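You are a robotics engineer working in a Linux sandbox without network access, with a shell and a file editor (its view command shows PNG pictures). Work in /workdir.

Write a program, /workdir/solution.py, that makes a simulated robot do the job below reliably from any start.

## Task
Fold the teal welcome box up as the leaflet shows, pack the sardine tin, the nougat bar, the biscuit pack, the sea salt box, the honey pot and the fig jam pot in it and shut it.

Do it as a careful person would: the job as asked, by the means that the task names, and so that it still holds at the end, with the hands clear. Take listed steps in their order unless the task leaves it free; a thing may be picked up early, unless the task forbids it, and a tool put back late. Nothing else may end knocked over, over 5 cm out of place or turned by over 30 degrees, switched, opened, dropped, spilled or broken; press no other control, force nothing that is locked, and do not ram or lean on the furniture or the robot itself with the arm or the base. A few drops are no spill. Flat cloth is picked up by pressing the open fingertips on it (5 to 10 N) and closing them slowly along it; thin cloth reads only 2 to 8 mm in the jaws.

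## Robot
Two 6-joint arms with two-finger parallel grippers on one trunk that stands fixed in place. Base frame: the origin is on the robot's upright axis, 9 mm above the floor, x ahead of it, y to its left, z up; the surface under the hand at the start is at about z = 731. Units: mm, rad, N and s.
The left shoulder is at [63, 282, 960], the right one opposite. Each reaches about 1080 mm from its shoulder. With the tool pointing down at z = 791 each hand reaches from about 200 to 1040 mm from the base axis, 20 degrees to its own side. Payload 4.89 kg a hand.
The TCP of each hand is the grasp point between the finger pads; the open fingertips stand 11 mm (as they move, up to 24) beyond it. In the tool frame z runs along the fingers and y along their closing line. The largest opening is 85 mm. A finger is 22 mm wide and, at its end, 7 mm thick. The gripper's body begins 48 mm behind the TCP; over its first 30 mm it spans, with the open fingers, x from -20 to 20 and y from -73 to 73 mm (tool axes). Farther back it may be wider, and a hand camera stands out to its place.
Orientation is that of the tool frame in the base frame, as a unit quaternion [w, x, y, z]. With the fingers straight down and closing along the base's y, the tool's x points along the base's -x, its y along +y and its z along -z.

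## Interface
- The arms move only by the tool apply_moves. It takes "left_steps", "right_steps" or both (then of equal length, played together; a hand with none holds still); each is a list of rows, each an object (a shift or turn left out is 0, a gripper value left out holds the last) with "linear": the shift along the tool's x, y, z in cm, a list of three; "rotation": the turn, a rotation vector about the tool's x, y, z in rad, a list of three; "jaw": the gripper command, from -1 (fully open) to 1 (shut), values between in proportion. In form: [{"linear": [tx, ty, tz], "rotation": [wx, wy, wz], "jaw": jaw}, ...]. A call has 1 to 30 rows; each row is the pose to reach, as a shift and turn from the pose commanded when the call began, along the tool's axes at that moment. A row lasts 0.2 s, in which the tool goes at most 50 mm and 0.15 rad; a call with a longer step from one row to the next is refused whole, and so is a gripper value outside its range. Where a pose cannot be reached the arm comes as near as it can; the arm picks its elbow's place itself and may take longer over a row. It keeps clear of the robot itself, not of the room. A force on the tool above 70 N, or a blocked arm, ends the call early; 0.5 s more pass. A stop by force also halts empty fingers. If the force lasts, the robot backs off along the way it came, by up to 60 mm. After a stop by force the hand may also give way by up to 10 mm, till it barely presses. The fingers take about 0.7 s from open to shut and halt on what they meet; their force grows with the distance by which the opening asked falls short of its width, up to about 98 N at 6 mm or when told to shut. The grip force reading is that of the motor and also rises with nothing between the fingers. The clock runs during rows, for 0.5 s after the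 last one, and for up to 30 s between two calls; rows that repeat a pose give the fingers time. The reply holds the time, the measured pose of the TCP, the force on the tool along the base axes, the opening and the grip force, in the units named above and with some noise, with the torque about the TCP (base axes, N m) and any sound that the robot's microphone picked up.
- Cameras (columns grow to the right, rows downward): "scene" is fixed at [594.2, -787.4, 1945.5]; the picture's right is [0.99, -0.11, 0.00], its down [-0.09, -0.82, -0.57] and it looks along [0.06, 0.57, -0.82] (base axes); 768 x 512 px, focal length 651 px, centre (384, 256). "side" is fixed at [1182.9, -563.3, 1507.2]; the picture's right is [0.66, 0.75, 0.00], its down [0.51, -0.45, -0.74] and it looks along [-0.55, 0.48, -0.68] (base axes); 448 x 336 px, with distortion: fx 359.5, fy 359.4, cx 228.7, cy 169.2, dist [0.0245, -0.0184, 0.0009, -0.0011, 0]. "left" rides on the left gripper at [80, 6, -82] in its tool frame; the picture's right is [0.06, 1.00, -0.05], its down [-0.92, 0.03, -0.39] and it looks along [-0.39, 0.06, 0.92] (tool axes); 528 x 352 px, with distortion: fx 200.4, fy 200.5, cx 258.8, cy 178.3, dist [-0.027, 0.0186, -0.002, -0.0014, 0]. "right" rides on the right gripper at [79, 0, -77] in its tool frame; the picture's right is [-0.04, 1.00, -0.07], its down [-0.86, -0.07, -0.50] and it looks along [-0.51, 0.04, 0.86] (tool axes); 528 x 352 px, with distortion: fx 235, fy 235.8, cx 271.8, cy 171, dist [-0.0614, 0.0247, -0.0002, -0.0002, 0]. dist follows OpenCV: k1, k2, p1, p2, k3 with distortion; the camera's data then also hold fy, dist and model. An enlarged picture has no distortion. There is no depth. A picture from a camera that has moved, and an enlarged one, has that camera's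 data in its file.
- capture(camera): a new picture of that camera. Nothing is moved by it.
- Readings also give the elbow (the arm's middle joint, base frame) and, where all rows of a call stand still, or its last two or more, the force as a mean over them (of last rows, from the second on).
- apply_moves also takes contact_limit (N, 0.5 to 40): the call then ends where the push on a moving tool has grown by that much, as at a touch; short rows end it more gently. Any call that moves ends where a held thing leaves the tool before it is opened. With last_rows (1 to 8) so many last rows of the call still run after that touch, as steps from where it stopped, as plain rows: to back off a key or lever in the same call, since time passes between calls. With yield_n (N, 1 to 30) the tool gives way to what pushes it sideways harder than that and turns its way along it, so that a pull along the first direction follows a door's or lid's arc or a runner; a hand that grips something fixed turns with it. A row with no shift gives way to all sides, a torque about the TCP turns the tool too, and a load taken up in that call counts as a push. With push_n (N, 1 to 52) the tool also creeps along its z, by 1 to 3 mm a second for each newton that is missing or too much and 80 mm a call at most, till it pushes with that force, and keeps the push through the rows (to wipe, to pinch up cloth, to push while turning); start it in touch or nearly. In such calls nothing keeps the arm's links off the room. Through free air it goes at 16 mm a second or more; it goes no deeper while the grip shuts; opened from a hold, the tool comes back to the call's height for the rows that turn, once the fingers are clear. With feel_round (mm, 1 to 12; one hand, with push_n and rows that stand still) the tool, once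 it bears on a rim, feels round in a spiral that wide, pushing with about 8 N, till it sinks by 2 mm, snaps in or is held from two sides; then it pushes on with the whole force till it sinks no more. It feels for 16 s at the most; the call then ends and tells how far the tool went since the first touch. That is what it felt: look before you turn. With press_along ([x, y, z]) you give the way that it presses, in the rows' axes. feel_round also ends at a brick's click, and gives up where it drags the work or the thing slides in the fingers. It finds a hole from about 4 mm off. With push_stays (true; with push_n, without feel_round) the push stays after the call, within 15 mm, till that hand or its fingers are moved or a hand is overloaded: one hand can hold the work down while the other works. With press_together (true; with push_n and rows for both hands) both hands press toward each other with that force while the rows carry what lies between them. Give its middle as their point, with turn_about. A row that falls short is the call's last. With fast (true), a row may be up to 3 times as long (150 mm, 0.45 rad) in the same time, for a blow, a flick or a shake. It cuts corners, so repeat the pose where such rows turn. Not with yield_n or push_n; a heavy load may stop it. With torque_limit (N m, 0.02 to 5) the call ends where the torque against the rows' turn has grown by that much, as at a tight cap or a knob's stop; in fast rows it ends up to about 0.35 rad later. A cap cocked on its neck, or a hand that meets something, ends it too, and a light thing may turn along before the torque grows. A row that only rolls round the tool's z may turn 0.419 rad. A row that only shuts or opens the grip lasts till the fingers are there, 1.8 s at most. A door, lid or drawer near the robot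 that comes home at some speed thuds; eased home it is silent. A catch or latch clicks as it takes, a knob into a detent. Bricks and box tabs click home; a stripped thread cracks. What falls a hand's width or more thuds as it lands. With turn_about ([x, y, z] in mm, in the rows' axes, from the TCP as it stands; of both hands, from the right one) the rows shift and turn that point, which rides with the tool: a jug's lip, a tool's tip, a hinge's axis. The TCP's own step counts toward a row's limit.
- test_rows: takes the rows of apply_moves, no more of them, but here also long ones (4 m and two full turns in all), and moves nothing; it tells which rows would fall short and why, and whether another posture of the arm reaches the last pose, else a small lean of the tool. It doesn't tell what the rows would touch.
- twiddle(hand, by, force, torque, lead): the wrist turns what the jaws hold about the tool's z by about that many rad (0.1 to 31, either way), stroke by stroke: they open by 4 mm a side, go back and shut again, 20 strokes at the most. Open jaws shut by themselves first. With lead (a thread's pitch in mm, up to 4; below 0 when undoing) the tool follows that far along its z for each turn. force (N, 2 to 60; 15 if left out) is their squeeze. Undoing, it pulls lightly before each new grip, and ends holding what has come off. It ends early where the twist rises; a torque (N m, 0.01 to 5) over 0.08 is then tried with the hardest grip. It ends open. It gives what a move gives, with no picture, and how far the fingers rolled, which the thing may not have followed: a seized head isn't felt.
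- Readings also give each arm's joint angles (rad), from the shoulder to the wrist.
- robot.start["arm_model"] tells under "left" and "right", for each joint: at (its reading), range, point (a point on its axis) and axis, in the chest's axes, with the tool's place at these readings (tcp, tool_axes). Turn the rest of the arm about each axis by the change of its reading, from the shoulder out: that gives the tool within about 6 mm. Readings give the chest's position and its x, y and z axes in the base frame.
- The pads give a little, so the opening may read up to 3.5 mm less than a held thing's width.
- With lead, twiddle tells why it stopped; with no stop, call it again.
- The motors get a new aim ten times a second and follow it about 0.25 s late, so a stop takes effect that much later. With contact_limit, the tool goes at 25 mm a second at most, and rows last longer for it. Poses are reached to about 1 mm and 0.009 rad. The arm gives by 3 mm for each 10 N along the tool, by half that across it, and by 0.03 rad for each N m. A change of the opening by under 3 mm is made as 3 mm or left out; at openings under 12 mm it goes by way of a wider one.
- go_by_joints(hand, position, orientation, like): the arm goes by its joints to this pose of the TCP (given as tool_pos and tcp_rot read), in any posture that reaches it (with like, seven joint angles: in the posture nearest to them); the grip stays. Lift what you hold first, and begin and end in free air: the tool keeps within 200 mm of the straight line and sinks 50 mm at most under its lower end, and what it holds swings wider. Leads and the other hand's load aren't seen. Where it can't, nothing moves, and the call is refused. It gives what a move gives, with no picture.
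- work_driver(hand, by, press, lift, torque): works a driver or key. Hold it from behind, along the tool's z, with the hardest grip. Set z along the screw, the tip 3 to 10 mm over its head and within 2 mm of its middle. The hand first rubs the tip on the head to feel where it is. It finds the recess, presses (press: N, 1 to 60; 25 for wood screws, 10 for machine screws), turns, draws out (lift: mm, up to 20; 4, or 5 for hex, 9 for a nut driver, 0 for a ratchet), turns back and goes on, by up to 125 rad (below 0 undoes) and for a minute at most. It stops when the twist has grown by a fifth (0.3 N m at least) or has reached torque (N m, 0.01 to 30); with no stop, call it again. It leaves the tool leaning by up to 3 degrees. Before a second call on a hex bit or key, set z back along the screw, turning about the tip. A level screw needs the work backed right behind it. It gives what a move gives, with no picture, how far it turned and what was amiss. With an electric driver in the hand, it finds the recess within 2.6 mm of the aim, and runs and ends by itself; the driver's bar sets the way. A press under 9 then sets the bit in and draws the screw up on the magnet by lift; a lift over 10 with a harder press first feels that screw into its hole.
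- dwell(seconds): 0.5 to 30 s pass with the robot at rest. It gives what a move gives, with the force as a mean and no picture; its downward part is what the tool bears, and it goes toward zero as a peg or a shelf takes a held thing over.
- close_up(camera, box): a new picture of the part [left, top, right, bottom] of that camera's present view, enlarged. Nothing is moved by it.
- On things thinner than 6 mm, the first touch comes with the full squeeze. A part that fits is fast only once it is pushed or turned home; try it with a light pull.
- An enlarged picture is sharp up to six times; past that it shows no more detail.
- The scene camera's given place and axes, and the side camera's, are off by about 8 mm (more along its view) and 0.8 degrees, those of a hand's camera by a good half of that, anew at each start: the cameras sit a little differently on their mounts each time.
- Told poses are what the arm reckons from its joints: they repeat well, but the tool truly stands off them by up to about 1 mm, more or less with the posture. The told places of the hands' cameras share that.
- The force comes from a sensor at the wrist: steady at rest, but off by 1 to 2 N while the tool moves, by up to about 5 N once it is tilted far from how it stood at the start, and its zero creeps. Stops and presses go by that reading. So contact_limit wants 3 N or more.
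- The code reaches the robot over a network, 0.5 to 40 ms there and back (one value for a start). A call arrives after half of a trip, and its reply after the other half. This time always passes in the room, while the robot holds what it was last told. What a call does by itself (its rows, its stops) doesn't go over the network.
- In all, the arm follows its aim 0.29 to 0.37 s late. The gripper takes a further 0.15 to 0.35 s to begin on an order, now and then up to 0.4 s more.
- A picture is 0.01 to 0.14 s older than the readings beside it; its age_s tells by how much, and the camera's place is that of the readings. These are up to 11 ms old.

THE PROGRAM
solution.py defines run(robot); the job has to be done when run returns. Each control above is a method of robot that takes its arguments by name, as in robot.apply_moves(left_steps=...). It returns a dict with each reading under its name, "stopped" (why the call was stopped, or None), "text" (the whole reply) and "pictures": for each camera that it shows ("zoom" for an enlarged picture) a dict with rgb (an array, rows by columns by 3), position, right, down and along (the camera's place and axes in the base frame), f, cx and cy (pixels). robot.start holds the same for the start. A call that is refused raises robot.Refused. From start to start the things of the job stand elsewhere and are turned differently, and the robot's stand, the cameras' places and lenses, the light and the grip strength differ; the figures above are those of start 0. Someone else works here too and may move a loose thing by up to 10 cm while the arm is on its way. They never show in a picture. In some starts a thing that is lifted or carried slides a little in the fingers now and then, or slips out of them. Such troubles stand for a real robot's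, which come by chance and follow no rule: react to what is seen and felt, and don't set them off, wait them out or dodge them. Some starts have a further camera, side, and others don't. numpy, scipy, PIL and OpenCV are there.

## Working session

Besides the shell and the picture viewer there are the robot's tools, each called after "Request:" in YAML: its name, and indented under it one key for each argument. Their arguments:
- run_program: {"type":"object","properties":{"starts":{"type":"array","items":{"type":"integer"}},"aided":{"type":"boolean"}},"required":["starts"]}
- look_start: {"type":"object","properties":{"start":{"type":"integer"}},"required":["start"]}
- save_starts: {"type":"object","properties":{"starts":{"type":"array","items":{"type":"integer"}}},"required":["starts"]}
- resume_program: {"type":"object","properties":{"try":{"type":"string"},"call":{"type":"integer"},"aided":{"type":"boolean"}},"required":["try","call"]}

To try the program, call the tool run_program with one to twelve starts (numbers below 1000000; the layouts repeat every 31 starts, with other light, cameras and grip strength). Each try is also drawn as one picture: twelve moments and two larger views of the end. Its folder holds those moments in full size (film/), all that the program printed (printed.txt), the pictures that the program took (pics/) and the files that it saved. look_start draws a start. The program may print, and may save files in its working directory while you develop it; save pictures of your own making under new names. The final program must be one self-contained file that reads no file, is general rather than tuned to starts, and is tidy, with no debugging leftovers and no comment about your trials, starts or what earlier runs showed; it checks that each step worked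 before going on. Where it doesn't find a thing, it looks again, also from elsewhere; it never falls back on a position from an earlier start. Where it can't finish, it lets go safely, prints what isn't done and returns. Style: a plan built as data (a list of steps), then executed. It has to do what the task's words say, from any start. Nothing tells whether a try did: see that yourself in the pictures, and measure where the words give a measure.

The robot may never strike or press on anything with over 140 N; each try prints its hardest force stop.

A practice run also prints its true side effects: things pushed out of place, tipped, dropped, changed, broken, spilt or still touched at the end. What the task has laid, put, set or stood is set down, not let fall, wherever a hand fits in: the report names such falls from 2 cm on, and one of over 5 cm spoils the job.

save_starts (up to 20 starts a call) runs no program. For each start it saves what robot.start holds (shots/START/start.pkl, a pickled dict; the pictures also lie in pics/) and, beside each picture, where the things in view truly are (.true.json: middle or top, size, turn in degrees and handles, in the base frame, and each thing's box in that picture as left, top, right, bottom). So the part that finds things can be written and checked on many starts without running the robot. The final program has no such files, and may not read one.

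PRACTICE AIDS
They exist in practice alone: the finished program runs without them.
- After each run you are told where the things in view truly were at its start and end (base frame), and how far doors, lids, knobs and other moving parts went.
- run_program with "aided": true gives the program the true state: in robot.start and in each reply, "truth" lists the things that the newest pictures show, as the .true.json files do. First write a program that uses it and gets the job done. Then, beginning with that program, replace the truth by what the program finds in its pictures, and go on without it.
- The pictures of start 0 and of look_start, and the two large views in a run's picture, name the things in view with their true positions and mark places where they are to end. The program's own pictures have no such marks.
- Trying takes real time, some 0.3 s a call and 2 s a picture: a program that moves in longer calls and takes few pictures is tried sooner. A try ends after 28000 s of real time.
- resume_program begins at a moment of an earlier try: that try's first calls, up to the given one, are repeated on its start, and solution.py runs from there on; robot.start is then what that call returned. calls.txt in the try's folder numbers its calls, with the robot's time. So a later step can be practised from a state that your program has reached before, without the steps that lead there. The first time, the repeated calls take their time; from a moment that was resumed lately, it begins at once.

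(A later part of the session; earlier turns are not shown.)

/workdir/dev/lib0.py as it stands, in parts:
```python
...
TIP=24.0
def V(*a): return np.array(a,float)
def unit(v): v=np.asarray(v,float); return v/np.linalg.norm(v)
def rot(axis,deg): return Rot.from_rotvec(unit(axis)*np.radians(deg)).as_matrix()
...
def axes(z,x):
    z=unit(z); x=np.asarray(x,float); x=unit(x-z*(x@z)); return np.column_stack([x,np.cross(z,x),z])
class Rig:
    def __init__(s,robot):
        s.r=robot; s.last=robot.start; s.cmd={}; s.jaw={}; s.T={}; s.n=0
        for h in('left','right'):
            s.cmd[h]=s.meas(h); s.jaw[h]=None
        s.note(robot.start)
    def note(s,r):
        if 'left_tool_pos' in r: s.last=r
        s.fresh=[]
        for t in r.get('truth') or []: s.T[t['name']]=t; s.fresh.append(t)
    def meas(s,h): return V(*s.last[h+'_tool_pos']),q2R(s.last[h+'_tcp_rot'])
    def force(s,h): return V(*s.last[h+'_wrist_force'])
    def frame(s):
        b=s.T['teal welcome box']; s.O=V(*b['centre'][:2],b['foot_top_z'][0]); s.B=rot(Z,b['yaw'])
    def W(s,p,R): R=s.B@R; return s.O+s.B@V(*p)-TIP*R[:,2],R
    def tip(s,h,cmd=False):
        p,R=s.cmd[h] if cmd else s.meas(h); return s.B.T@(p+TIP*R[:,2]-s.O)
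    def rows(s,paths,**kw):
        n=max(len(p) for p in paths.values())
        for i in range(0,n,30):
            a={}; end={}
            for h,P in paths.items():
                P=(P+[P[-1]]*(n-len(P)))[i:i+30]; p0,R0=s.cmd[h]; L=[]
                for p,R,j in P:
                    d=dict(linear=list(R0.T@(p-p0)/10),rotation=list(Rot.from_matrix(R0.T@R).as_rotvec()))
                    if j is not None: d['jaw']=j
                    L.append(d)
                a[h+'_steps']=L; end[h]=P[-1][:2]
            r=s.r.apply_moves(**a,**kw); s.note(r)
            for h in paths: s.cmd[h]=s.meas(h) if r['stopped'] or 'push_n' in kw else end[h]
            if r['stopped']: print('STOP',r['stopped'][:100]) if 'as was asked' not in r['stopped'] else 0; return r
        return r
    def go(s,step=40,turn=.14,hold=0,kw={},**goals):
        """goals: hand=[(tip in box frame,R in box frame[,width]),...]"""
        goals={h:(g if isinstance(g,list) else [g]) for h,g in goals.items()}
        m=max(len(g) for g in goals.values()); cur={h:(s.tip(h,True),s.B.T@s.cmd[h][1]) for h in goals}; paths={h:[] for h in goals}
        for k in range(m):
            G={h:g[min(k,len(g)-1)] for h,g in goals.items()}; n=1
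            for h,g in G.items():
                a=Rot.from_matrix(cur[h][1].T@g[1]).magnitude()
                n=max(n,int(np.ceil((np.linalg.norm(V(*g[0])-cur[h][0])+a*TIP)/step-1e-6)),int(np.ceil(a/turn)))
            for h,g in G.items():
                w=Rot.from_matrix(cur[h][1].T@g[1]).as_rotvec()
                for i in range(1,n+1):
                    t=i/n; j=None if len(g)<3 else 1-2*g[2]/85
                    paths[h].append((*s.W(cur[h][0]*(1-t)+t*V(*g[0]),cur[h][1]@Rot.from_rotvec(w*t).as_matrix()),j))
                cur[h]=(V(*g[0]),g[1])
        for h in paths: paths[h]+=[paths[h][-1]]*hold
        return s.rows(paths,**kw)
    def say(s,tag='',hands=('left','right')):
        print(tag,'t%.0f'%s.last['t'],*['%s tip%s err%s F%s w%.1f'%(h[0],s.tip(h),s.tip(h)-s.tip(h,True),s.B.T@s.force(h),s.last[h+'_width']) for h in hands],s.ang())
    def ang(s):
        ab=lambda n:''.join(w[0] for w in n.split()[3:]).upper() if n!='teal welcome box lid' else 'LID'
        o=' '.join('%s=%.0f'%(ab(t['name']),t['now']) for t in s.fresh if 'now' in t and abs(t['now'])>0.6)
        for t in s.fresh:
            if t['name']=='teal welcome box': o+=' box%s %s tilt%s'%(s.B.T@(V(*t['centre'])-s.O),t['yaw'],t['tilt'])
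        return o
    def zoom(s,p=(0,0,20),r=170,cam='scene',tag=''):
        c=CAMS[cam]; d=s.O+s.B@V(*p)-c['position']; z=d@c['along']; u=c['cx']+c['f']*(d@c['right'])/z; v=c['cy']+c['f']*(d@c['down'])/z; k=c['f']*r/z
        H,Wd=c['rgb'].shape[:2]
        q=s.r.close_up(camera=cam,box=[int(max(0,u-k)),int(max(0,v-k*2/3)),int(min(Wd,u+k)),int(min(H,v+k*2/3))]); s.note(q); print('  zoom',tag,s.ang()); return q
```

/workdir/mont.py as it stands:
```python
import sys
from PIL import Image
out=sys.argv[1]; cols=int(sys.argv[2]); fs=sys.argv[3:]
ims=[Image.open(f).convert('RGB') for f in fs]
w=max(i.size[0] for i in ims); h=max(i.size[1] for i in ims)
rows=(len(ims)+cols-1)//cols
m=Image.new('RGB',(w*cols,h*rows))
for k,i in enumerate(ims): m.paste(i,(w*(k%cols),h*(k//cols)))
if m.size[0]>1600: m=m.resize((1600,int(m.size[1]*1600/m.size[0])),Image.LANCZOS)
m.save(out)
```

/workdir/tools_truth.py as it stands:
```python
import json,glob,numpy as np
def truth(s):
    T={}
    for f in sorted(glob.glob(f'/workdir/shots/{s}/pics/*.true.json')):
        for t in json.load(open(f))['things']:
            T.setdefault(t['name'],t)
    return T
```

Request:
run_program:
  starts: [3]
  aided: true

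```text
start 3: the program ran to its end; ended at 131 s after 30 calls; force stops 0; side effects: welcome box is still touched; picture: runs/006_start3/film.png
truly, at the start (base frame, mm): teal welcome box middle [773.0, 15.0, 735.0], turned 176.0 degrees; sardine tin middle [731.0, 343.0, 744.0], turned -148.0 degrees; teal welcome box inside top [773.0, 14.0, 736.0], turned 176.0 degrees; nougat bar middle [684.0, -384.0, 744.0], turned 159.0 degrees; biscuit pack middle [628.0, -458.0, 748.0], turned -87.0 degrees; sea salt box middle [874.0, -385.0, 750.0], turned 2.0 degrees; honey pot middle [627.0, 311.0, 752.0], turned 121.0 degrees; fig jam pot middle [748.0, 432.0, 752.0], turned 50.0 degrees; teal welcome box right front ear middle [661.0, 137.0, 735.0], turned to -0.0 degrees (shut 90.0, open 0.0); teal welcome box inner wall middle [786.0, 181.0, 735.0], turned to -0.0 degrees (shut 90.0, open 0.0); teal welcome box wall top middle [784.0, 154.0, 735.0], turned to -0.0 degrees (shut 90.0, open 0.0); teal welcome box front wall middle [782.0, 126.0, 735.0], turned to -0.0 degrees (shut 90.0, open 0.0); teal welcome box lid flap middle [749.0, -303.0, 735.0], turned to 0.0 degrees (shut 90.0, open 0.0); teal welcome box right side middle [652.0, 25.0, 735.0], turned to 0.0 degrees (shut 90.0, open 0.0); teal welcome box right lid wing middle [646.0, -196.0, 735.0], turned to 0.0 degrees (shut 90.0, open 0.0); teal welcome box lid middle [757.0, -201.0, 735.0], turned to 0.0 degrees (shut 90.0, open 0.0)
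truly, at the end (base frame, mm): teal welcome box middle [775.0, 13.0, 735.0], turned 175.0 degrees; sardine tin middle [731.0, 343.0, 744.0], turned -148.0 degrees; teal welcome box inside top [774.0, 11.0, 736.0], turned 175.0 degrees; nougat bar middle [684.0, -384.0, 744.0], turned 159.0 degrees; biscuit pack middle [628.0, -458.0, 748.0], turned -87.0 degrees; sea salt box middle [874.0, -385.0, 750.0], turned 2.0 degrees; honey pot middle [627.0, 311.0, 752.0], turned 121.0 degrees; fig jam pot middle [748.0, 432.0, 752.0], turned 50.0 degrees; teal welcome box right side middle [654.0, 22.0, 735.0], turned to 1.1 degrees (shut 90.0, open 0.0); teal welcome box front wall middle [783.0, 124.0, 735.0], turned to 0.0 degrees (shut 90.0, open 0.0); teal welcome box wall top middle [786.0, 152.0, 735.0], turned to -0.0 degrees (shut 90.0, open 0.0); teal welcome box right back ear middle [645.0, -88.0, 735.0], turned to 0.0 degrees (shut 90.0, open 0.0); teal welcome box inner wall middle [788.0, 179.0, 735.0], turned to -0.0 degrees (shut 90.0, open 0.0); teal welcome box left front ear middle [904.0, 115.0, 735.0], turned to 0.0 degrees (shut 90.0, open 0.0); teal welcome box left side middle [895.0, 3.0, 735.0], turned to 0.0 degrees (shut 90.0, open 0.0); teal welcome box right front ear middle [663.0, 135.0, 735.0], turned to 0.0 degrees (shut 90.0, open 0.0)
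truly, parts that move: teal welcome box right front ear turns from 90 (shut) to 0 (open) degrees: -0 at the start, -0 to -0 on the way, 0 at the end; teal welcome box inner wall turns from 90 (shut) to 0 (open) degrees: -0 at the start, -0 to -0 on the way, -0 at the end; teal welcome box wall top turns from 90 (shut) to 0 (open) degrees: -0 at the start, -0 to -0 on the way, -0 at the end; teal welcome box front wall turns from 90 (shut) to 0 (open) degrees: -0 at the start, -0 to -0 on the way, 0 at the end; teal welcome box lid flap turns from 90 (shut) to 0 (open) degrees: 0 at the start, 0 to 0 on the way, 0 at the end; teal welcome box right side turns from 90 (shut) to 0 (open) degrees: 0 at the start, 0 to 3.1 on the way, 1.1 at the end; teal welcome box right lid wing turns from 90 (shut) to 0 (open) degrees: 0 at the start, 0 to 0 on the way, 0 at the end; teal welcome box lid turns from 90 (shut) to 0 (open) degrees: 0 at the start, 0 to 0 on the way, 0 at the end
hold t9 l tip[-20.2 -54.6   3. ] err[0. 0. 0.] F[  6.9 -10.2  23.2] w0.0 r tip[163.9  30.3  10.5] err[0.9 0.3 0.5] F[ 0.2 -0.4 -0.5] w0.0  box[0. 0. 2.] 176.0 tilt0
 t13 l tip[-20.3 -54.5   3. ] err[-0.1  0.1  0. ] F[ 6.2 -9.7 23. ] w0.0 r tip[162.6  30.2   0. ] err[-0.4  0.2 -0.3] F[ 1.2 -0.7 -0.4] w0.0  box[0. 0. 2.] 176.0 tilt0
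edge t16 l tip[-20.5 -54.2   3. ] err[-0.2  0.3  0. ] F[ 5.7 -9.2 22.9] w0.0 r tip[156.8  30.3   0.4] err[0. 0. 0.] F[ 2.2 -0.8 -0.3] w0.0  box[-1.  -0.1  2. ] 176.0 tilt0
pre t17 r tip[156.8  30.3   0.2] err[ 1.2  0.3 -0.1] F[3.8 2.  0.1] w0.0  box[-1.  -0.1  2. ] 176.0 tilt0
5 t19 r tip[156.5  29.8   3.5] err[ 1.  -0.2 -1. ] F[ 2.4  0.7 -2.1] w0.0 RS=3 box[-1.  -0.1  2. ] 176.0 tilt0
10 t21 r tip[154.9  29.6   8.3] err[-0.1 -0.4 -0.4] F[-0.1 -0.  -1.2] w0.0 RS=1 box[-1.  -0.1  2. ] 176.0 tilt0
20 t22 r tip[152.5  29.8  16.5] err[-0.5 -0.2 -0.3] F[ 0.3 -0.5 -0.9] w0.0 RS=1 box[-1.  -0.1  2. ] 176.0 tilt0
30 t24 r tip[149.7  29.7  23.4] err[ 0.1 -0.3 -1.1] F[ 0.4 -0.1 -1. ] w0.0 RS=1 box[-1.  -0.1  2. ] 176.0 tilt0
45 t27 r tip[142.   29.2  34.3] err[-0.1 -0.8 -0.3] F[ 0.4 -0.7 -0.9] w0.0 RS=1 box[-1.  -0.1  2. ] 176.0 tilt0
60 t29 r tip[132.8  29.4  42.1] err[ 0.6 -0.6 -0.3] F[ 0.8 -0.4 -0.4] w0.0 RS=1 box[-1.  -0.1  2. ] 176.0 tilt0
  zoom  RS=1 box[-1.  -0.1  2. ] 176.0 tilt0
free t30 r tip[136.6  29.5  48.7] err[ 0.5 -0.5 -0.5] F[-0.  -1.  -0.4] w0.0 RS=1 box[-1.1  0.9  2. ] 176.0 tilt0
5s t35 r tip[136.5  29.4  48.9] err[ 0.4 -0.6 -0.3] F[ 0.1 -0.8 -0.5] w0.0 RS=1 box[-1.1  0.9  2. ] 176.0 tilt0
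90 t41 r tip[108.7  29.7  35.8] err[ 0.5 -0.3 -0.3] F[-0.7 -0.5 -0.4] w0.0 RS=1 box[-1.1  0.9  2. ] 176.0 tilt0
free t45 r tip[140.3  30.   12.1] err[-0.2  0.  -0.2] F[-0.3 -1.1  0. ] w0.0 RS=1 box[-1.1  0.9  2. ] 176.0 tilt0
RS=1 box[-1.1  0.9  2. ] 176.0 tilt0
110 t62 r tip[96.2 29.7 34.3] err[-0.  -0.3  0. ] F[ 0.7 -0.1 -0.1] w0.0 RS=1 box[-1.1  0.9  2. ] 176.0 tilt0
free t67 r tip[140.8  30.1  12.3] err[ 0.3  0.1 -0. ] F[-0.4 -0.7 -0.2] w0.0 RS=1 box[-1.1  0.9  2. ] 176.0 tilt0
RS=1 box[-1.1  0.9  2. ] 176.0 tilt0
130 t85 r tip[85.9 29.6 28.4] err[ 0.4 -0.4 -0. ] F[ 0.2 -0.6 -1. ] w0.0 RS=1 box[-1.1  1.9  2. ] 175.0 tilt0
free t90 r tip[140.4  29.8  12.2] err[-0.2 -0.2 -0.1] F[ 0.  -0.2 -0.5] w0.0 RS=1 box[-1.1  1.9  2. ] 175.0 tilt0
RS=1 box[-1.1  1.9  2. ] 175.0 tilt0
RS=1 box[-2.1  1.9  2. ] 175.0 tilt0
  zoom  RS=1 box[-2.1  1.9  2. ] 175.0 tilt0
```

```bash
cd /workdir; cat > dev/e2.py <<'E'
def run(robot):
    global CAMS
    CAMS=robot.start['pictures']
    g=Rig(robot); g.frame()
    D=axes(-Z,X); L=rot(X,20)@D; H=['right']
    g.go(left=((-40,-35,15),L,0),right=((163,10,10),D,0))
    g.go(left=((-40,-35,-5),L),step=1,kw=dict(contact_limit=4))
    g.go(left=(g.tip('left',True),L),hold=5,kw=dict(push_n=40,push_stays=True,press_along=list(L.T@-Z))); g.say('hold')
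    g.go(right=((163,10,-5),D),step=1,kw=dict(contact_limit=4)); z0=g.tip('right')[2]
    g.go(right=((163,10,z0+.5),D))
    g.go(right=((150,10,z0+.5),D),step=.6,kw=dict(contact_limit=3)); g.say('edge')
    e=g.tip('right'); 
    def arc(t,r): t=np.radians(t); return (V(e[0]-49.4+r*np.cos(t)+1*np.sin(t),10,z0+1.5+r*np.sin(t)-1*np.cos(t)),D)
    g.go(right=arc(0,45.5),hold=2); g.say('pre',H)
    for t in (5,10,20,30,45,60):
        g.go(right=[arc(t-4,45.5),arc(t,45.5)],step=3,hold=2); g.say(t,H)
    g.zoom((100,0,20),120)
    g.go(right=arc(60,56)); print(g.ang())
    g.note(robot.dwell(seconds=5)); print(g.ang())
    for T in (90,110,130):
        g.go(right=[arc(60,60),arc(30,60),arc(8,60),arc(10,40)])
        g.go(right=[arc(t,35) for t in np.arange(20,T+1,10)],step=6,hold=2); g.say(T,H)
        g.go(right=[arc(t,35) for t in np.arange(T,19,-10)]+[arc(10,60)],step=6); print(g.ang())
        g.note(robot.dwell(seconds=10)); print(g.ang())
    g.note(robot.dwell(seconds=30)); print(g.ang())
    g.zoom((100,0,20),120)
E
cat dev/lib0.py dev/e2.py > solution.py
```

```text
(no output)
```

Request:
run_program:
  starts: [3]
  aided: true

```text
start 3: the program ran to its end; ended at 135 s after 30 calls; force stops 0; side effects: welcome box is still touched; picture: runs/007_start3/film.png
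truly, at the start (base frame, mm): teal welcome box middle [773.0, 15.0, 735.0], turned 176.0 degrees; sardine tin middle [731.0, 343.0, 744.0], turned -148.0 degrees; teal welcome box inside top [773.0, 14.0, 736.0], turned 176.0 degrees; nougat bar middle [684.0, -384.0, 744.0], turned 159.0 degrees; biscuit pack middle [628.0, -458.0, 748.0], turned -87.0 degrees; sea salt box middle [874.0, -385.0, 750.0], turned 2.0 degrees; honey pot middle [627.0, 311.0, 752.0], turned 121.0 degrees; fig jam pot middle [748.0, 432.0, 752.0], turned 50.0 degrees; teal welcome box right front ear middle [661.0, 137.0, 735.0], turned to -0.0 degrees (shut 90.0, open 0.0); teal welcome box inner wall middle [786.0, 181.0, 735.0], turned to -0.0 degrees (shut 90.0, open 0.0); teal welcome box wall top middle [784.0, 154.0, 735.0], turned to -0.0 degrees (shut 90.0, open 0.0); teal welcome box front wall middle [782.0, 126.0, 735.0], turned to -0.0 degrees (shut 90.0, open 0.0); teal welcome box lid flap middle [749.0, -303.0, 735.0], turned to 0.0 degrees (shut 90.0, open 0.0); teal welcome box right side middle [652.0, 25.0, 735.0], turned to 0.0 degrees (shut 90.0, open 0.0); teal welcome box right lid wing middle [646.0, -196.0, 735.0], turned to 0.0 degrees (shut 90.0, open 0.0); teal welcome box lid middle [757.0, -201.0, 735.0], turned to 0.0 degrees (shut 90.0, open 0.0)
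truly, at the end (base frame, mm): teal welcome box middle [776.0, 15.0, 735.0], turned 176.0 degrees; sardine tin middle [731.0, 343.0, 744.0], turned -148.0 degrees; teal welcome box inside top [776.0, 13.0, 736.0], turned 176.0 degrees; nougat bar middle [684.0, -384.0, 744.0], turned 159.0 degrees; biscuit pack middle [628.0, -458.0, 748.0], turned -87.0 degrees; sea salt box middle [874.0, -385.0, 750.0], turned 2.0 degrees; honey pot middle [627.0, 311.0, 752.0], turned 121.0 degrees; fig jam pot middle [748.0, 432.0, 752.0], turned 50.0 degrees; teal welcome box right side middle [670.0, 22.0, 757.0], turned to 66.3 degrees (shut 90.0, open 0.0); teal welcome box front wall middle [784.0, 126.0, 735.0], turned to 0.0 degrees (shut 90.0, open 0.0); teal welcome box left side middle [897.0, 6.0, 735.0], turned to 0.0 degrees (shut 90.0, open 0.0); teal welcome box wall top middle [786.0, 153.0, 735.0], turned to -0.0 degrees (shut 90.0, open 0.0); teal welcome box left front ear middle [905.0, 118.0, 735.0], turned to 0.0 degrees (shut 90.0, open 0.0); teal welcome box right back ear middle [662.0, -88.0, 757.0], turned to 0.0 degrees (shut 90.0, open 0.0); teal welcome box inner wall middle [788.0, 181.0, 735.0], turned to -0.0 degrees (shut 90.0, open 0.0); teal welcome box right front ear middle [678.0, 135.0, 757.0], turned to -0.0 degrees (shut 90.0, open 0.0)
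truly, parts that move: teal welcome box right front ear turns from 90 (shut) to 0 (open) degrees: -0 at the start, -0 to -0 on the way, -0 at the end; teal welcome box inner wall turns from 90 (shut) to 0 (open) degrees: -0 at the start, -0 to -0 on the way, -0 at the end; teal welcome box wall top turns from 90 (shut) to 0 (open) degrees: -0 at the start, -0 to -0 on the way, -0 at the end; teal welcome box front wall turns from 90 (shut) to 0 (open) degrees: -0 at the start, -0 to -0 on the way, 0 at the end; teal welcome box lid flap turns from 90 (shut) to 0 (open) degrees: 0 at the start, 0 to 0 on the way, 0 at the end; teal welcome box right side turns from 90 (shut) to 0 (open) degrees: 0 at the start, 0 to 127.7 on the way, 66.3 at the end; teal welcome box right lid wing turns from 90 (shut) to 0 (open) degrees: 0 at the start, 0 to 0 on the way, 0 at the end; teal welcome box lid turns from 90 (shut) to 0 (open) degrees: 0 at the start, 0 to 0 on the way, 0 at the end
hold t9 l tip[-40.3 -34.8   2.9] err[0. 0. 0.] F[13.1 -2.1 40.6] w0.0 r tip[165.   10.3  10.9] err[2.  0.3 0.9] F[ 0.4 -0.3 -0.4] w0.0  box[0. 0. 2.] 176.0 tilt0
edge t17 l tip[-40.6 -34.7   2.9] err[-0.3  0.1  0. ] F[11.9 -1.8 40.2] w0.0 r tip[156.7   9.9  -0.5] err[0. 0. 0.] F[ 1.5 -1.9 -0.2] w0.0  box[-1.  -0.1  2. ] 176.0 tilt0
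pre t18 r tip[156.5  10.1  -0.4] err[ 3.7  0.1 -0.4] F[10.3  1.5  2.6] w0.0  box[-1.  -0.1  2. ] 176.0 tilt0
5 t20 r tip[156.3  10.3   2.1] err[ 3.6  0.3 -1.9] F[ 9.1  1.5 -1.5] w0.0 RS=3 box[-1.  -0.1  2. ] 176.0 tilt0
10 t22 r tip[155.6  10.1   5.5] err[ 3.3  0.1 -2.4] F[ 8.5  0.5 -1.6] w0.0 RS=7 box[-1.  -0.1  2. ] 176.0 tilt0
20 t24 r tip[154.3  10.3  13. ] err[ 3.9  0.3 -2.6] F[10.6  0.4 -3.1] w0.0 RS=16 box[-1.  -0.1  2. ] 176.0 tilt0
30 t26 r tip[151.   10.5  21.6] err[ 3.8  0.5 -1.3] F[10.4  0.5 -1.1] w0.0 RS=27 box[-1.  -0.1  2. ] 176.0 tilt0
45 t28 r tip[143.7  10.4  32.4] err[ 3.5  0.4 -0.1] F[10.3  1.4  2.7] w0.0 RS=42 box[-2.  -0.1  2. ] 176.0 tilt0
60 t30 r tip[133.   10.6  41.6] err[2.1 0.6 1.7] F[8.8 2.6 5.3] w0.0 RS=58 box[-2.  -0.1  2. ] 176.0 tilt0
  zoom  RS=58 box[-2.  -0.1  2. ] 176.0 tilt0
RS=27 box[-2.  -0.1  2. ] 176.0 tilt0
RS=27 box[-2.  -0.1  2. ] 176.0 tilt0
90 t42 r tip[108.6  10.   34.8] err[ 0.3 -0.  -1.2] F[ 3.7 -0.1 -0.8] w0.0 RS=89 box[-2.  -0.1  2. ] 176.0 tilt0
RS=44 box[-2.  -0.1  2. ] 176.0 tilt0
RS=44 box[-2.  -0.1  2. ] 176.0 tilt0
110 t64 r tip[97.1  9.6 33.8] err[ 0.8 -0.4 -0.4] F[ 4.7 -0.8  0. ] w0.0 RS=107 box[-3.  -0.2  2. ] 176.0 tilt0
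RS=55 box[-3.  -0.2  2. ] 176.0 tilt0
RS=55 box[-3.  -0.2  2. ] 176.0 tilt0
130 t88 r tip[85.3 10.  28.9] err[-0.3 -0.   0.4] F[ 3.1 -0.5  2.6] w0.0 RS=128 box[-3.  -0.2  2. ] 176.0 tilt0
RS=66 box[-3.  -0.2  2. ] 176.0 tilt0
RS=66 box[-3.  -0.2  2. ] 176.0 tilt0
RS=66 box[-3.  -0.2  2. ] 176.0 tilt0
  zoom  RS=66 box[-3.  -0.2  2. ] 176.0 tilt0
```

```bash
cd /workdir
python3 - <<'E'
s=open('/workdir/dev/lib0.py').read()
s=s.replace("s.jaw[h]=None","s.jaw[h]=85.")
s=s.replace("def W(s,p,R): R=s.B@R; return s.O+s.B@V(*p)-TIP*R[:,2],R","def W(s,p,R,w=0): R=s.B@R; return s.O+s.B@V(*p)-tiplen(w)*R[:,2],R")
s=s.replace("return s.B.T@(p+TIP*R[:,2]-s.O)","return s.B.T@(p+tiplen(s.jaw[h])*R[:,2]-s.O)")
s=s.replace("t=i/n; j=None if len(g)<3 else 1-2*g[2]/85","t=i/n; j=None if len(g)<3 else 1-2*g[2]/85; wd=s.jaw[h] if len(g)<3 else s.jaw[h]*(1-t)+t*g[2]")
s=s.replace("Rot.from_rotvec(w*t).as_matrix()),j))","Rot.from_rotvec(w*t).as_matrix(),wd),j))")
s=s.replace("cur[h]=(V(*g[0]),g[1])\n","cur[h]=(V(*g[0]),g[1])\n                if len(g)>2: s.jaw[h]=g[2]\n")
s=s.replace("def V(*a)","def tiplen(w): return 24-56.9+np.sqrt(57.15**2-(w/2-5.2)**2)\ndef V(*a)")
s=s.replace("            if r['stopped']:","            for l in r['text'].split('\\n'):\n                if any(k in l for k in('sound','click','hear','thud')): print('   >>',l)\n            if r['stopped']:")
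s+='''
    def hold(s,h,p,R,n=30):
        s.go(**{h:[((p[0],p[1],90),R,0),((p[0],p[1],10),R)]}); f0=s.force(h)
        s.go(**{h:((p[0],p[1],-5),R)},step=1.5,kw=dict(contact_limit=4))
        kw=dict(push_n=n,push_stays=True,press_along=list(R.T@-Z))
        s.go(**{h:(s.tip(h,True),R)},hold=4,kw=kw)
        for i in range(2):
            f=s.B.T@(s.force(h)-f0); 
            if np.hypot(*f[:2])<3: break
            s.go(**{h:(s.tip(h,True)+V(f[0],f[1],0)/3.5,R)},hold=3,kw=kw)
        print('hold',s.B.T@(s.force(h)-f0),s.tip(h))
    def release(s,h,up=90):
        s.go(**{h:(s.tip(h,True)+Z*up,s.B.T@s.cmd[h][1])}); print('rel err',s.tip(h)-s.tip(h,True)); s.cmd[h]=s.meas(h)
D=axes(-Z,X)
def cs(t): return np.cos(np.radians(t)),np.sin(np.radians(t))
'''
open('/workdir/dev/lib0.py','w').write(s)
E
cat > dev/steps0.py <<'E'
def side(g,s,T):
    H=['right']; y=45
    g.go(right=[((s*163,y,90),D,0),((s*163,y,8),D)])
    g.go(right=((s*163,y,-5),D),step=1,kw=dict(contact_limit=4)); z0=g.tip('right')[2]
    g.go(right=((s*163,y,z0+.5),D))
    g.go(right=((s*148,y,z0+.5),D),step=.8,kw=dict(contact_limit=3))
    hx=s*g.tip('right')[0]-11-49.4
    def arc(t,r,n=1): c,sn=cs(t); return (V(s*(hx+11+r*c+n*sn),y,z0+1.5+r*sn-n*c),D)
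    g.go(right=[arc(0,45.5)]+[arc(t,45.5) for t in range(0,51,5)]+[arc(60,45,4),arc(70,40,4)]+[arc(t,36,1.5) for t in np.linspace(80,T,10)],step=8,hold=2); g.say('side',H)
    g.go(right=[arc(t,38,3) for t in np.linspace(T,70,6)]+[((s*135,y,90),D)],step=20); print(g.ang())
def ear(g,h,sx,sy,T,R=D):
    def at(t,r=37,z=22):
        c,sn=cs(t); d=V(-sx*sn,sy*c,0); n=V(sx*c,sy*sn,0)
        return (V(sx*96.5,sy*83.3,z)+r*d+n*(1.5+11*abs(n[0])+12.5*abs(n[1])),R)
    g.go(**{h:[at(-25,z=90),at(-25)]})
    g.go(**{h:[at(t) for t in np.linspace(-10,T,16)]},step=15,hold=1); g.say('ear',[h])
    g.go(**{h:[at(t) for t in np.linspace(T,70,6)]+[at(70,z=90)]},step=25); print(g.ang())
E
cat > dev/e3.py <<'E'
def run(robot):
    global CAMS
    CAMS=robot.start['pictures']
    g=Rig(robot); g.frame()
    g.hold('left',(0,-58),rot(X,25)@D)
    side(g,1,172); g.zoom(); side(g,-1,172); g.zoom()
    g.release('left'); g.go(left=((0,-130,100),D)); g.hold('right',(0,55),rot(X,-25)@D)
    ear(g,'left',1,-1,165); g.zoom(); ear(g,'left',-1,-1,165); g.zoom()
E
cat dev/lib0.py dev/steps0.py dev/e3.py > solution.py
```

```text
(no output)
```

Request:
run_program:
  starts: [3]
  aided: true

```text
start 3: the program ran to its end; ended at 78 s after 32 calls; force stops 1, the hardest at 109 N; side effects: welcome box is still touched; picture: runs/008_start3/film.png
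truly, at the start (base frame, mm): teal welcome box middle [773.0, 15.0, 735.0], turned 176.0 degrees; sardine tin middle [731.0, 343.0, 744.0], turned -148.0 degrees; teal welcome box inside top [773.0, 14.0, 736.0], turned 176.0 degrees; nougat bar middle [684.0, -384.0, 744.0], turned 159.0 degrees; biscuit pack middle [628.0, -458.0, 748.0], turned -87.0 degrees; sea salt box middle [874.0, -385.0, 750.0], turned 2.0 degrees; honey pot middle [627.0, 311.0, 752.0], turned 121.0 degrees; fig jam pot middle [748.0, 432.0, 752.0], turned 50.0 degrees; teal welcome box right front ear middle [661.0, 137.0, 735.0], turned to -0.0 degrees (shut 90.0, open 0.0); teal welcome box inner wall middle [786.0, 181.0, 735.0], turned to -0.0 degrees (shut 90.0, open 0.0); teal welcome box wall top middle [784.0, 154.0, 735.0], turned to -0.0 degrees (shut 90.0, open 0.0); teal welcome box front wall middle [782.0, 126.0, 735.0], turned to -0.0 degrees (shut 90.0, open 0.0); teal welcome box lid flap middle [749.0, -303.0, 735.0], turned to 0.0 degrees (shut 90.0, open 0.0); teal welcome box right side middle [652.0, 25.0, 735.0], turned to 0.0 degrees (shut 90.0, open 0.0); teal welcome box right lid wing middle [646.0, -196.0, 735.0], turned to 0.0 degrees (shut 90.0, open 0.0); teal welcome box lid middle [757.0, -201.0, 735.0], turned to 0.0 degrees (shut 90.0, open 0.0)
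truly, at the end (base frame, mm): teal welcome box middle [780.0, 0.0, 735.0], turned 175.0 degrees; sardine tin middle [731.0, 343.0, 744.0], turned -148.0 degrees; teal welcome box inside top [780.0, -1.0, 736.0], turned 175.0 degrees; nougat bar middle [684.0, -389.0, 744.0], turned 161.0 degrees; biscuit pack middle [628.0, -458.0, 748.0], turned -87.0 degrees; sea salt box middle [874.0, -385.0, 750.0], turned 2.0 degrees; honey pot middle [627.0, 311.0, 752.0], turned 121.0 degrees; fig jam pot middle [748.0, 432.0, 752.0], turned 50.0 degrees; teal welcome box back wall middle [770.0, -110.0, 735.0], turned to 0.0 degrees (shut 90.0, open 0.0); teal welcome box right side middle [680.0, 9.0, 759.0], turned to 80.7 degrees (shut 90.0, open 0.0); teal welcome box right back ear middle [656.0, -96.0, 757.0], turned to -31.7 degrees (shut 90.0, open 0.0); teal welcome box wall top middle [791.0, 139.0, 735.0], turned to 0.1 degrees (shut 90.0, open 0.0); teal welcome box front wall middle [789.0, 111.0, 735.0], turned to -0.0 degrees (shut 90.0, open 0.0); teal welcome box left front ear middle [910.0, 102.0, 735.0], turned to 1.0 degrees (shut 90.0, open 0.0); teal welcome box inner wall middle [794.0, 166.0, 735.0], turned to 0.1 degrees (shut 90.0, open 0.0); teal welcome box lid middle [762.0, -216.0, 735.0], turned to -0.0 degrees (shut 90.0, open 0.0)
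truly, parts that move: teal welcome box right front ear turns from 90 (shut) to 0 (open) degrees: -0 at the start, -53.3 to -0 on the way, -13 at the end; teal welcome box inner wall turns from 90 (shut) to 0 (open) degrees: -0 at the start, -0 to 0.1 on the way, 0.1 at the end; teal welcome box wall top turns from 90 (shut) to 0 (open) degrees: -0 at the start, -0 to 0.1 on the way, 0.1 at the end; teal welcome box front wall turns from 90 (shut) to 0 (open) degrees: -0 at the start, -0 to -0 on the way, -0 at the end; teal welcome box lid flap turns from 90 (shut) to 0 (open) degrees: 0 at the start, 0 to 0 on the way, 0 at the end; teal welcome box right side turns from 90 (shut) to 0 (open) degrees: 0 at the start, 0 to 154.4 on the way, 80.7 at the end; teal welcome box right lid wing turns from 90 (shut) to 0 (open) degrees: 0 at the start, 0 to 0 on the way, 0 at the end; teal welcome box lid turns from 90 (shut) to 0 (open) degrees: 0 at the start, 0 to 0 on the way, -0 at the end
hold [-0.8  0.8 28.3] [ -0.3 -58.    3.5]
side t24 r tip[63.3 45.2 22.4] err[-9.1  0.2 14.8] F[-13.1   2.9  22.4] w0.0 RBE=-53 RS=154 RFE=-53 box[-1.  -0.1  2. ] 176.0 tilt0
RS=81 RBE=-33 RFE=-33 box[-1.  -0.1  2. ] 176.0 tilt0
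  zoom  RS=81 RBE=-33 RFE=-33 box[-1.  -0.1  2. ] 176.0 tilt0
side t48 r tip[ 15.9  46.7 118.8] err[39.3  1.7 34.3] F[ 0.2 -1.1 -0.2] w0.0 RS=81 RFE=-33 box[0. 0. 2.] 176.0 tilt0
RS=81 RFE=-33 box[0. 0. 2.] 176.0 tilt0
  zoom  RS=81 RFE=-33 box[0. 0. 2.] 176.0 tilt0
rel err [  2.    0.5 -16.6]
hold [ 0.4 -0.2  4.7] [38.4 55.9  3.5]
STOP stopped in row 6 (left hand): the force on the tool passed its limit at 109 N (the readings are from
ear t67 l tip[ 63.5 -57.8  34.3] err[-8.6 -6.3 12.3] F[-10.9 -17.4  26.9] w6.8 RS=137 RBE=-32 box[-8.5 50.5  2. ] 177.0 tilt0
STOP stopped in row 8 (left hand): the held thing left the tool; the commanded pose is now the measured o
RFE=-13 RS=81 RBE=-32 box[-8.  14.5  2. ] 175.0 tilt0
  zoom  RFE=-13 RS=81 RBE=-32 box[-8.  14.5  2. ] 175.0 tilt0
ear t76 l tip[-71.9 -51.4  22.1] err[0.2 0.1 0.1] F[0.4 0.1 0.4] w6.1 RS=81 LFE=1 RBE=-32 box[-8.  14.5  2. ] 175.0 tilt0
RS=81 RBE=-32 LFE=1 box[-8.  14.5  2. ] 175.0 tilt0
  zoom  RS=81 RBE=-32 LFE=1 box[-8.  14.5  2. ] 175.0 tilt0
```

```bash
cd /workdir
python3 - <<'E'
s=open('/workdir/dev/lib0.py').read()
s=s.replace("if any(k in l for k in('sound','click','hear','thud')): print('   >>',l)","if not l.startswith(('t:','left_','right_','left joints','right joints','chest','stopped')): print('   >>',l[:230])")
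open('/workdir/dev/lib0.py','w').write(s)
s=open('/workdir/dev/steps0.py').read()
s=s.replace("g.go(right=[((s*163,y,90),D,0),((s*163,y,8),D)])","g.go(right=[(V(g.tip('right')[0],130,100),D,0),((s*163,130,100),D),((s*163,y,80),D),((s*163,y,8),D)])")
s=s.replace("step=20); print(g.ang())\n","step=20); print(g.ang())\n    return arc\n")
open('/workdir/dev/steps0.py','w').write(s)
E
cat > dev/e3.py <<'E'
def run(robot):
    global CAMS
    CAMS=robot.start['pictures']
    g=Rig(robot); g.frame()
    g.hold('left',(0,-58),rot(X,25)@D)
    side(g,-1,130); arc=side(g,1,125)
    for T,w,n in((125,0,4),(125,30,1),(135,0,1),(140,0,1),(145,0,1),(150,0,1)):
        g.go(right=[arc(45,70),arc(45,36)])
        for i in range(n):
            g.go(right=[arc(t,36,1.5) for t in np.linspace(50,T,8)],step=12,hold=2)
            if w: g.note(robot.dwell(seconds=w))
            if i==n-1: g.say('%d %d %d'%(T,w,n),['right'])
            g.go(right=[arc(t,36,1.5) for t in np.linspace(T,45,6)],step=20)
        print(g.ang())
E
cat dev/lib0.py dev/steps0.py dev/e3.py > solution.py
```

```text
(no output)
```

Request:
run_program:
  starts: [17]
  aided: true

```text
start 17: the program ran to its end; ended at 138 s after 44 calls; force stops 0; side effects: welcome box is still touched; picture: runs/009_start17/film.png
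truly, at the start (base frame, mm): teal welcome box middle [778.0, 126.0, 744.0], turned -176.0 degrees; sardine tin middle [900.0, 379.0, 754.0], turned -19.0 degrees; teal welcome box inside top [778.0, 125.0, 745.0], turned -176.0 degrees; nougat bar middle [718.0, -267.0, 752.0], turned 80.0 degrees; biscuit pack middle [827.0, -394.0, 757.0], turned -50.0 degrees; sea salt box middle [851.0, -319.0, 759.0], turned -31.0 degrees; honey pot middle [679.0, 403.0, 761.0], turned -87.0 degrees; fig jam pot middle [810.0, 518.0, 761.0], turned -12.0 degrees; teal welcome box inner wall middle [765.0, 292.0, 744.0], turned to -0.0 degrees (shut 90.0, open 0.0); teal welcome box wall top middle [767.0, 265.0, 744.0], turned to -0.0 degrees (shut 90.0, open 0.0); teal welcome box front wall middle [769.0, 237.0, 744.0], turned to -0.0 degrees (shut 90.0, open 0.0); teal welcome box right front ear middle [649.0, 229.0, 744.0], turned to -0.0 degrees (shut 90.0, open 0.0); teal welcome box left front ear middle [890.0, 248.0, 744.0], turned to -0.0 degrees (shut 90.0, open 0.0); teal welcome box right side middle [657.0, 117.0, 744.0], turned to 0.0 degrees (shut 90.0, open 0.0); teal welcome box right lid wing middle [684.0, -102.0, 744.0], turned to 0.0 degrees (shut 90.0, open 0.0); teal welcome box left side middle [899.0, 136.0, 744.0], turned to 0.0 degrees (shut 90.0, open 0.0)
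truly, at the end (base frame, mm): teal welcome box middle [779.0, 126.0, 744.0], turned -176.0 degrees; sardine tin middle [900.0, 379.0, 754.0], turned -19.0 degrees; teal welcome box inside top [779.0, 125.0, 745.0], turned -176.0 degrees; nougat bar middle [718.0, -267.0, 752.0], turned 80.0 degrees; biscuit pack middle [827.0, -394.0, 757.0], turned -50.0 degrees; sea salt box middle [851.0, -319.0, 759.0], turned -31.0 degrees; honey pot middle [679.0, 403.0, 761.0], turned -87.0 degrees; fig jam pot middle [810.0, 518.0, 761.0], turned -12.0 degrees; teal welcome box front wall middle [770.0, 237.0, 744.0], turned to 0.0 degrees (shut 90.0, open 0.0); teal welcome box wall top middle [768.0, 265.0, 744.0], turned to -0.0 degrees (shut 90.0, open 0.0); teal welcome box inner wall middle [766.0, 293.0, 744.0], turned to -0.0 degrees (shut 90.0, open 0.0); teal welcome box left front ear middle [891.0, 248.0, 744.0], turned to 0.0 degrees (shut 90.0, open 0.0); teal welcome box right front ear middle [649.0, 229.0, 744.0], turned to 0.0 degrees (shut 90.0, open 0.0); teal welcome box left side middle [900.0, 136.0, 744.0], turned to 0.0 degrees (shut 90.0, open 0.0); teal welcome box right side middle [658.0, 117.0, 744.0], turned to 0.0 degrees (shut 90.0, open 0.0); teal welcome box back wall middle [787.0, 15.0, 744.0], turned to 0.0 degrees (shut 90.0, open 0.0)
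truly, parts that move: teal welcome box inner wall turns from 90 (shut) to 0 (open) degrees: -0 at the start, -0 to -0 on the way, -0 at the end; teal welcome box wall top turns from 90 (shut) to 0 (open) degrees: -0 at the start, -0 to -0 on the way, -0 at the end; teal welcome box front wall turns from 90 (shut) to 0 (open) degrees: -0 at the start, -0 to -0 on the way, 0 at the end; teal welcome box right front ear turns from 90 (shut) to 0 (open) degrees: -0 at the start, -0 to -0 on the way, 0 at the end; teal welcome box left front ear turns from 90 (shut) to 0 (open) degrees: -0 at the start, -0 to -0 on the way, 0 at the end; teal welcome box right side turns from 90 (shut) to 0 (open) degrees: 0 at the start, 0 to 0 on the way, 0 at the end; teal welcome box right lid wing turns from 90 (shut) to 0 (open) degrees: 0 at the start, 0 to 0 on the way, 0 at the end; teal welcome box left side turns from 90 (shut) to 0 (open) degrees: 0 at the start, 0 to 0 on the way, 0 at the end
hold [-0.1  0.8 29.9] [ -0.8 -57.5   3.1]
   >> right hand out of reach, approached as far as the arm can: row 15 (row 15: joint 3 at its end (1 is at the shoulder); short by 39.0 mm and 0.0 rad)
   >> right hand out of reach, approached as far as the arm can: row 2 (row 2: joint 3 at its end (1 is at the shoulder); short by 32.0 mm and 0.0 rad)
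side t32 r tip[ 84.3 131.5 145.1] err[80.8 86.5 27.8] F[-0.1  0.2  0.1] w0.0  box[-1.   0.1  2. ] -176.0 tilt0
 box[-1.   0.1  2. ] -176.0 tilt0
side t56 r tip[239.  130.4  78.9] err[80.2 85.4 26.1] F[ 0.1 -0.5  0.2] w0.0  box[-1.   0.1  2. ] -176.0 tilt0
 box[-1.   0.1  2. ] -176.0 tilt0
125 0 4 t77 r tip[238.7 130.9  79. ] err[80.  85.9 26.2] F[0.3 0.1 0.9] w0.0  box[-1.   0.1  2. ] -176.0 tilt0
 box[-1.   0.1  2. ] -176.0 tilt0
125 30 1 t113 r tip[238.4 130.9  78.8] err[79.7 85.9 26. ] F[ 0.3 -0.6  0.6] w0.0  box[-1.   0.1  2. ] -176.0 tilt0
 box[-1.   0.1  2. ] -176.0 tilt0
135 0 1 t119 r tip[233.6 131.4  75.1] err[79.8 86.4 26.1] F[-0.  -0.6  0.8] w0.0  box[-1.   0.1  2. ] -176.0 tilt0
 box[-1.   0.1  2. ] -176.0 tilt0
140 0 1 t125 r tip[231.3 130.9  72.7] err[79.7 85.9 25.9] F[-0.1 -0.2  0.9] w0.0  box[-1.   0.1  2. ] -176.0 tilt0
 box[-1.   0.1  2. ] -176.0 tilt0
145 0 1 t130 r tip[229.5 131.1  70.3] err[80.  86.1 25.9] F[-0.4 -0.1  0.7] w0.0  box[-1.   0.1  2. ] -176.0 tilt0
 box[-1.   0.1  2. ] -176.0 tilt0
150 0 1 t136 r tip[227.3 131.1  67.8] err[79.6 86.1 26. ] F[-0.1 -0.5  0. ] w0.0  box[-1.   0.1  2. ] -176.0 tilt0
 box[-1.   0.1  2. ] -176.0 tilt0
```

```bash
cd /workdir
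python3 - <<'E'
s=open('/workdir/dev/lib0.py').read()
s=s.replace("            if r['stopped']: print","            if 'out of reach' in r['text'] or 'passed its limit' in r['text']: raise RuntimeError('short')\n            if r['stopped']: print")
open('/workdir/dev/lib0.py','w').write(s)
E
cat dev/lib0.py dev/steps0.py dev/e3.py > solution.py
```

```text
(no output)
```

Request:
run_program:
  starts: [13]
  aided: true

```text
start 13: the program ran to its end; ended at 131 s after 42 calls; force stops 0; side effects: welcome box is still touched; picture: runs/010_start13/film.png
truly, at the start (base frame, mm): teal welcome box middle [711.0, 33.0, 740.0], turned -177.0 degrees; sardine tin middle [1054.0, -274.0, 750.0], turned 179.0 degrees; teal welcome box inside top [712.0, 31.0, 741.0], turned -177.0 degrees; nougat bar middle [750.0, 278.0, 749.0], turned 88.0 degrees; biscuit pack middle [780.0, -466.0, 753.0], turned 120.0 degrees; sea salt box middle [948.0, -241.0, 756.0], turned -77.0 degrees; honey pot middle [706.0, 401.0, 758.0], turned 107.0 degrees; fig jam pot middle [630.0, 349.0, 758.0], turned -138.0 degrees; teal welcome box inner wall middle [702.0, 199.0, 740.0], turned to -0.0 degrees (shut 90.0, open 0.0); teal welcome box wall top middle [704.0, 172.0, 740.0], turned to -0.0 degrees (shut 90.0, open 0.0); teal welcome box front wall middle [705.0, 144.0, 740.0], turned to -0.0 degrees (shut 90.0, open 0.0); teal welcome box right front ear middle [584.0, 139.0, 740.0], turned to -0.0 degrees (shut 90.0, open 0.0); teal welcome box left front ear middle [826.0, 152.0, 740.0], turned to -0.0 degrees (shut 90.0, open 0.0); teal welcome box right side middle [590.0, 26.0, 740.0], turned to -0.0 degrees (shut 90.0, open 0.0); tennis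 ball middle [895.0, 422.0, 775.0], turned -29.0 degrees; teal welcome box left side middle [832.0, 40.0, 740.0], turned to 0.0 degrees (shut 90.0, open 0.0)
truly, at the end (base frame, mm): teal welcome box middle [713.0, 34.0, 740.0], turned -176.0 degrees; sardine tin middle [1054.0, -274.0, 750.0], turned 179.0 degrees; teal welcome box inside top [713.0, 32.0, 741.0], turned -176.0 degrees; nougat bar middle [750.0, 278.0, 749.0], turned 88.0 degrees; biscuit pack middle [780.0, -466.0, 753.0], turned 120.0 degrees; sea salt box middle [948.0, -241.0, 756.0], turned -77.0 degrees; honey pot middle [706.0, 401.0, 758.0], turned 107.0 degrees; fig jam pot middle [630.0, 349.0, 758.0], turned -138.0 degrees; teal welcome box front wall middle [706.0, 145.0, 740.0], turned to 0.0 degrees (shut 90.0, open 0.0); teal welcome box right side middle [614.0, 28.0, 764.0], turned to 83.3 degrees (shut 90.0, open 0.0); teal welcome box wall top middle [704.0, 173.0, 740.0], turned to -0.0 degrees (shut 90.0, open 0.0); teal welcome box right back ear middle [617.0, -83.0, 764.0], turned to -8.0 degrees (shut 90.0, open 0.0); teal welcome box inner wall middle [703.0, 200.0, 740.0], turned to -0.0 degrees (shut 90.0, open 0.0); teal welcome box right front ear middle [603.0, 139.0, 764.0], turned to -8.0 degrees (shut 90.0, open 0.0); teal welcome box left front ear middle [827.0, 154.0, 740.0], turned to 0.0 degrees (shut 90.0, open 0.0); teal welcome box left side middle [834.0, 42.0, 740.0], turned to 0.0 degrees (shut 90.0, open 0.0)
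truly, parts that move: teal welcome box inner wall turns from 90 (shut) to 0 (open) degrees: -0 at the start, -0 to -0 on the way, -0 at the end; teal welcome box wall top turns from 90 (shut) to 0 (open) degrees: -0 at the start, -0 to -0 on the way, -0 at the end; teal welcome box front wall turns from 90 (shut) to 0 (open) degrees: -0 at the start, -0 to -0 on the way, 0 at the end; teal welcome box right front ear turns from 90 (shut) to 0 (open) degrees: -0 at the start, -22.2 to -0 on the way, -8 at the end; teal welcome box left front ear turns from 90 (shut) to 0 (open) degrees: -0 at the start, -0 to -0 on the way, 0 at the end; teal welcome box right side turns from 90 (shut) to 0 (open) degrees: -0 at the start, -0 to 145 on the way, 83.3 at the end; teal welcome box left side turns from 90 (shut) to 0 (open) degrees: 0 at the start, 0 to 0 on the way, 0 at the end; teal welcome box back wall turns from 90 (shut) to 0 (open) degrees: -0 at the start, -0 to -0 on the way, 0 at the end
hold [ 2.5  1.2 30.1] [ -0.4 -57.9   3.5]
side t30 r tip[-85.7  45.3  30.5] err[0.2 0.3 0.3] F[-0.  -0.2  0.2] w0.0  box[ 1.  -0.1  2. ] -177.0 tilt0
 box[ 1.  -0.1  2. ] -177.0 tilt0
side t50 r tip[88.9 44.6 27.7] err[ 0.5 -0.4  0.8] F[ 4.3 -0.4  3. ] w0.0 RS=126 box[-1.1 -0.9  2. ] -177.0 tilt0
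RS=65 box[-1.1 -0.9  2. ] -177.0 tilt0
125 0 4 t70 r tip[88.6 45.1 27.1] err[0.3 0.1 0.2] F[ 3.9 -0.1  2. ] w0.0 RS=127 box[-1.1 -0.9  2. ] -177.0 tilt0
RS=73 box[-1.1 -0.9  2. ] -177.0 tilt0
125 30 1 t106 r tip[88.5 45.2 26.5] err[ 0.2  0.2 -0.4] F[4.2 1.  1.6] w0.0 RS=127 box[-1.1 -0.9  2. ] -177.0 tilt0
RS=76 box[-1.1 -0.9  2. ] -177.0 tilt0
135 0 1 t112 r tip[85.  44.9 23.6] err[ 1.6 -0.1  0.5] F[ 6.7 -0.4  3.6] w0.0 RS=136 RBE=-2 RFE=-2 box[-1.1 -0.9  2. ] -177.0 tilt0
RS=78 RBE=-1 RFE=-1 box[-1.1 -0.9  2. ] -177.0 tilt0
140 0 1 t118 r tip[83.4 44.8 22.5] err[ 2.2 -0.2  1.6] F[10.7  0.1  5.2] w0.0 RS=139 RBE=-9 RFE=-9 box[-1.1 -0.9  2. ] -177.0 tilt0
RS=80 box[-1.1 -0.9  2. ] -177.0 tilt0
145 0 1 t123 r tip[81.5 45.1 21.1] err[2.3 0.1 2.6] F[12.8  1.   8.3] w0.0 RS=142 RBE=-16 RFE=-16 box[-2.  -0.9  2. ] -177.0 tilt0
RS=82 RBE=-2 RFE=-2 box[-2.  -0.9  2. ] -177.0 tilt0
150 0 1 t129 r tip[79.9 45.3 20. ] err[2.5 0.3 4.1] F[14.5  3.1 11.7] w0.0 RS=145 RBE=-22 RFE=-22 box[-2.  -0.9  2. ] -176.0 tilt0
RS=83 RBE=-8 RFE=-8 box[-2.  -0.9  2. ] -176.0 tilt0
```

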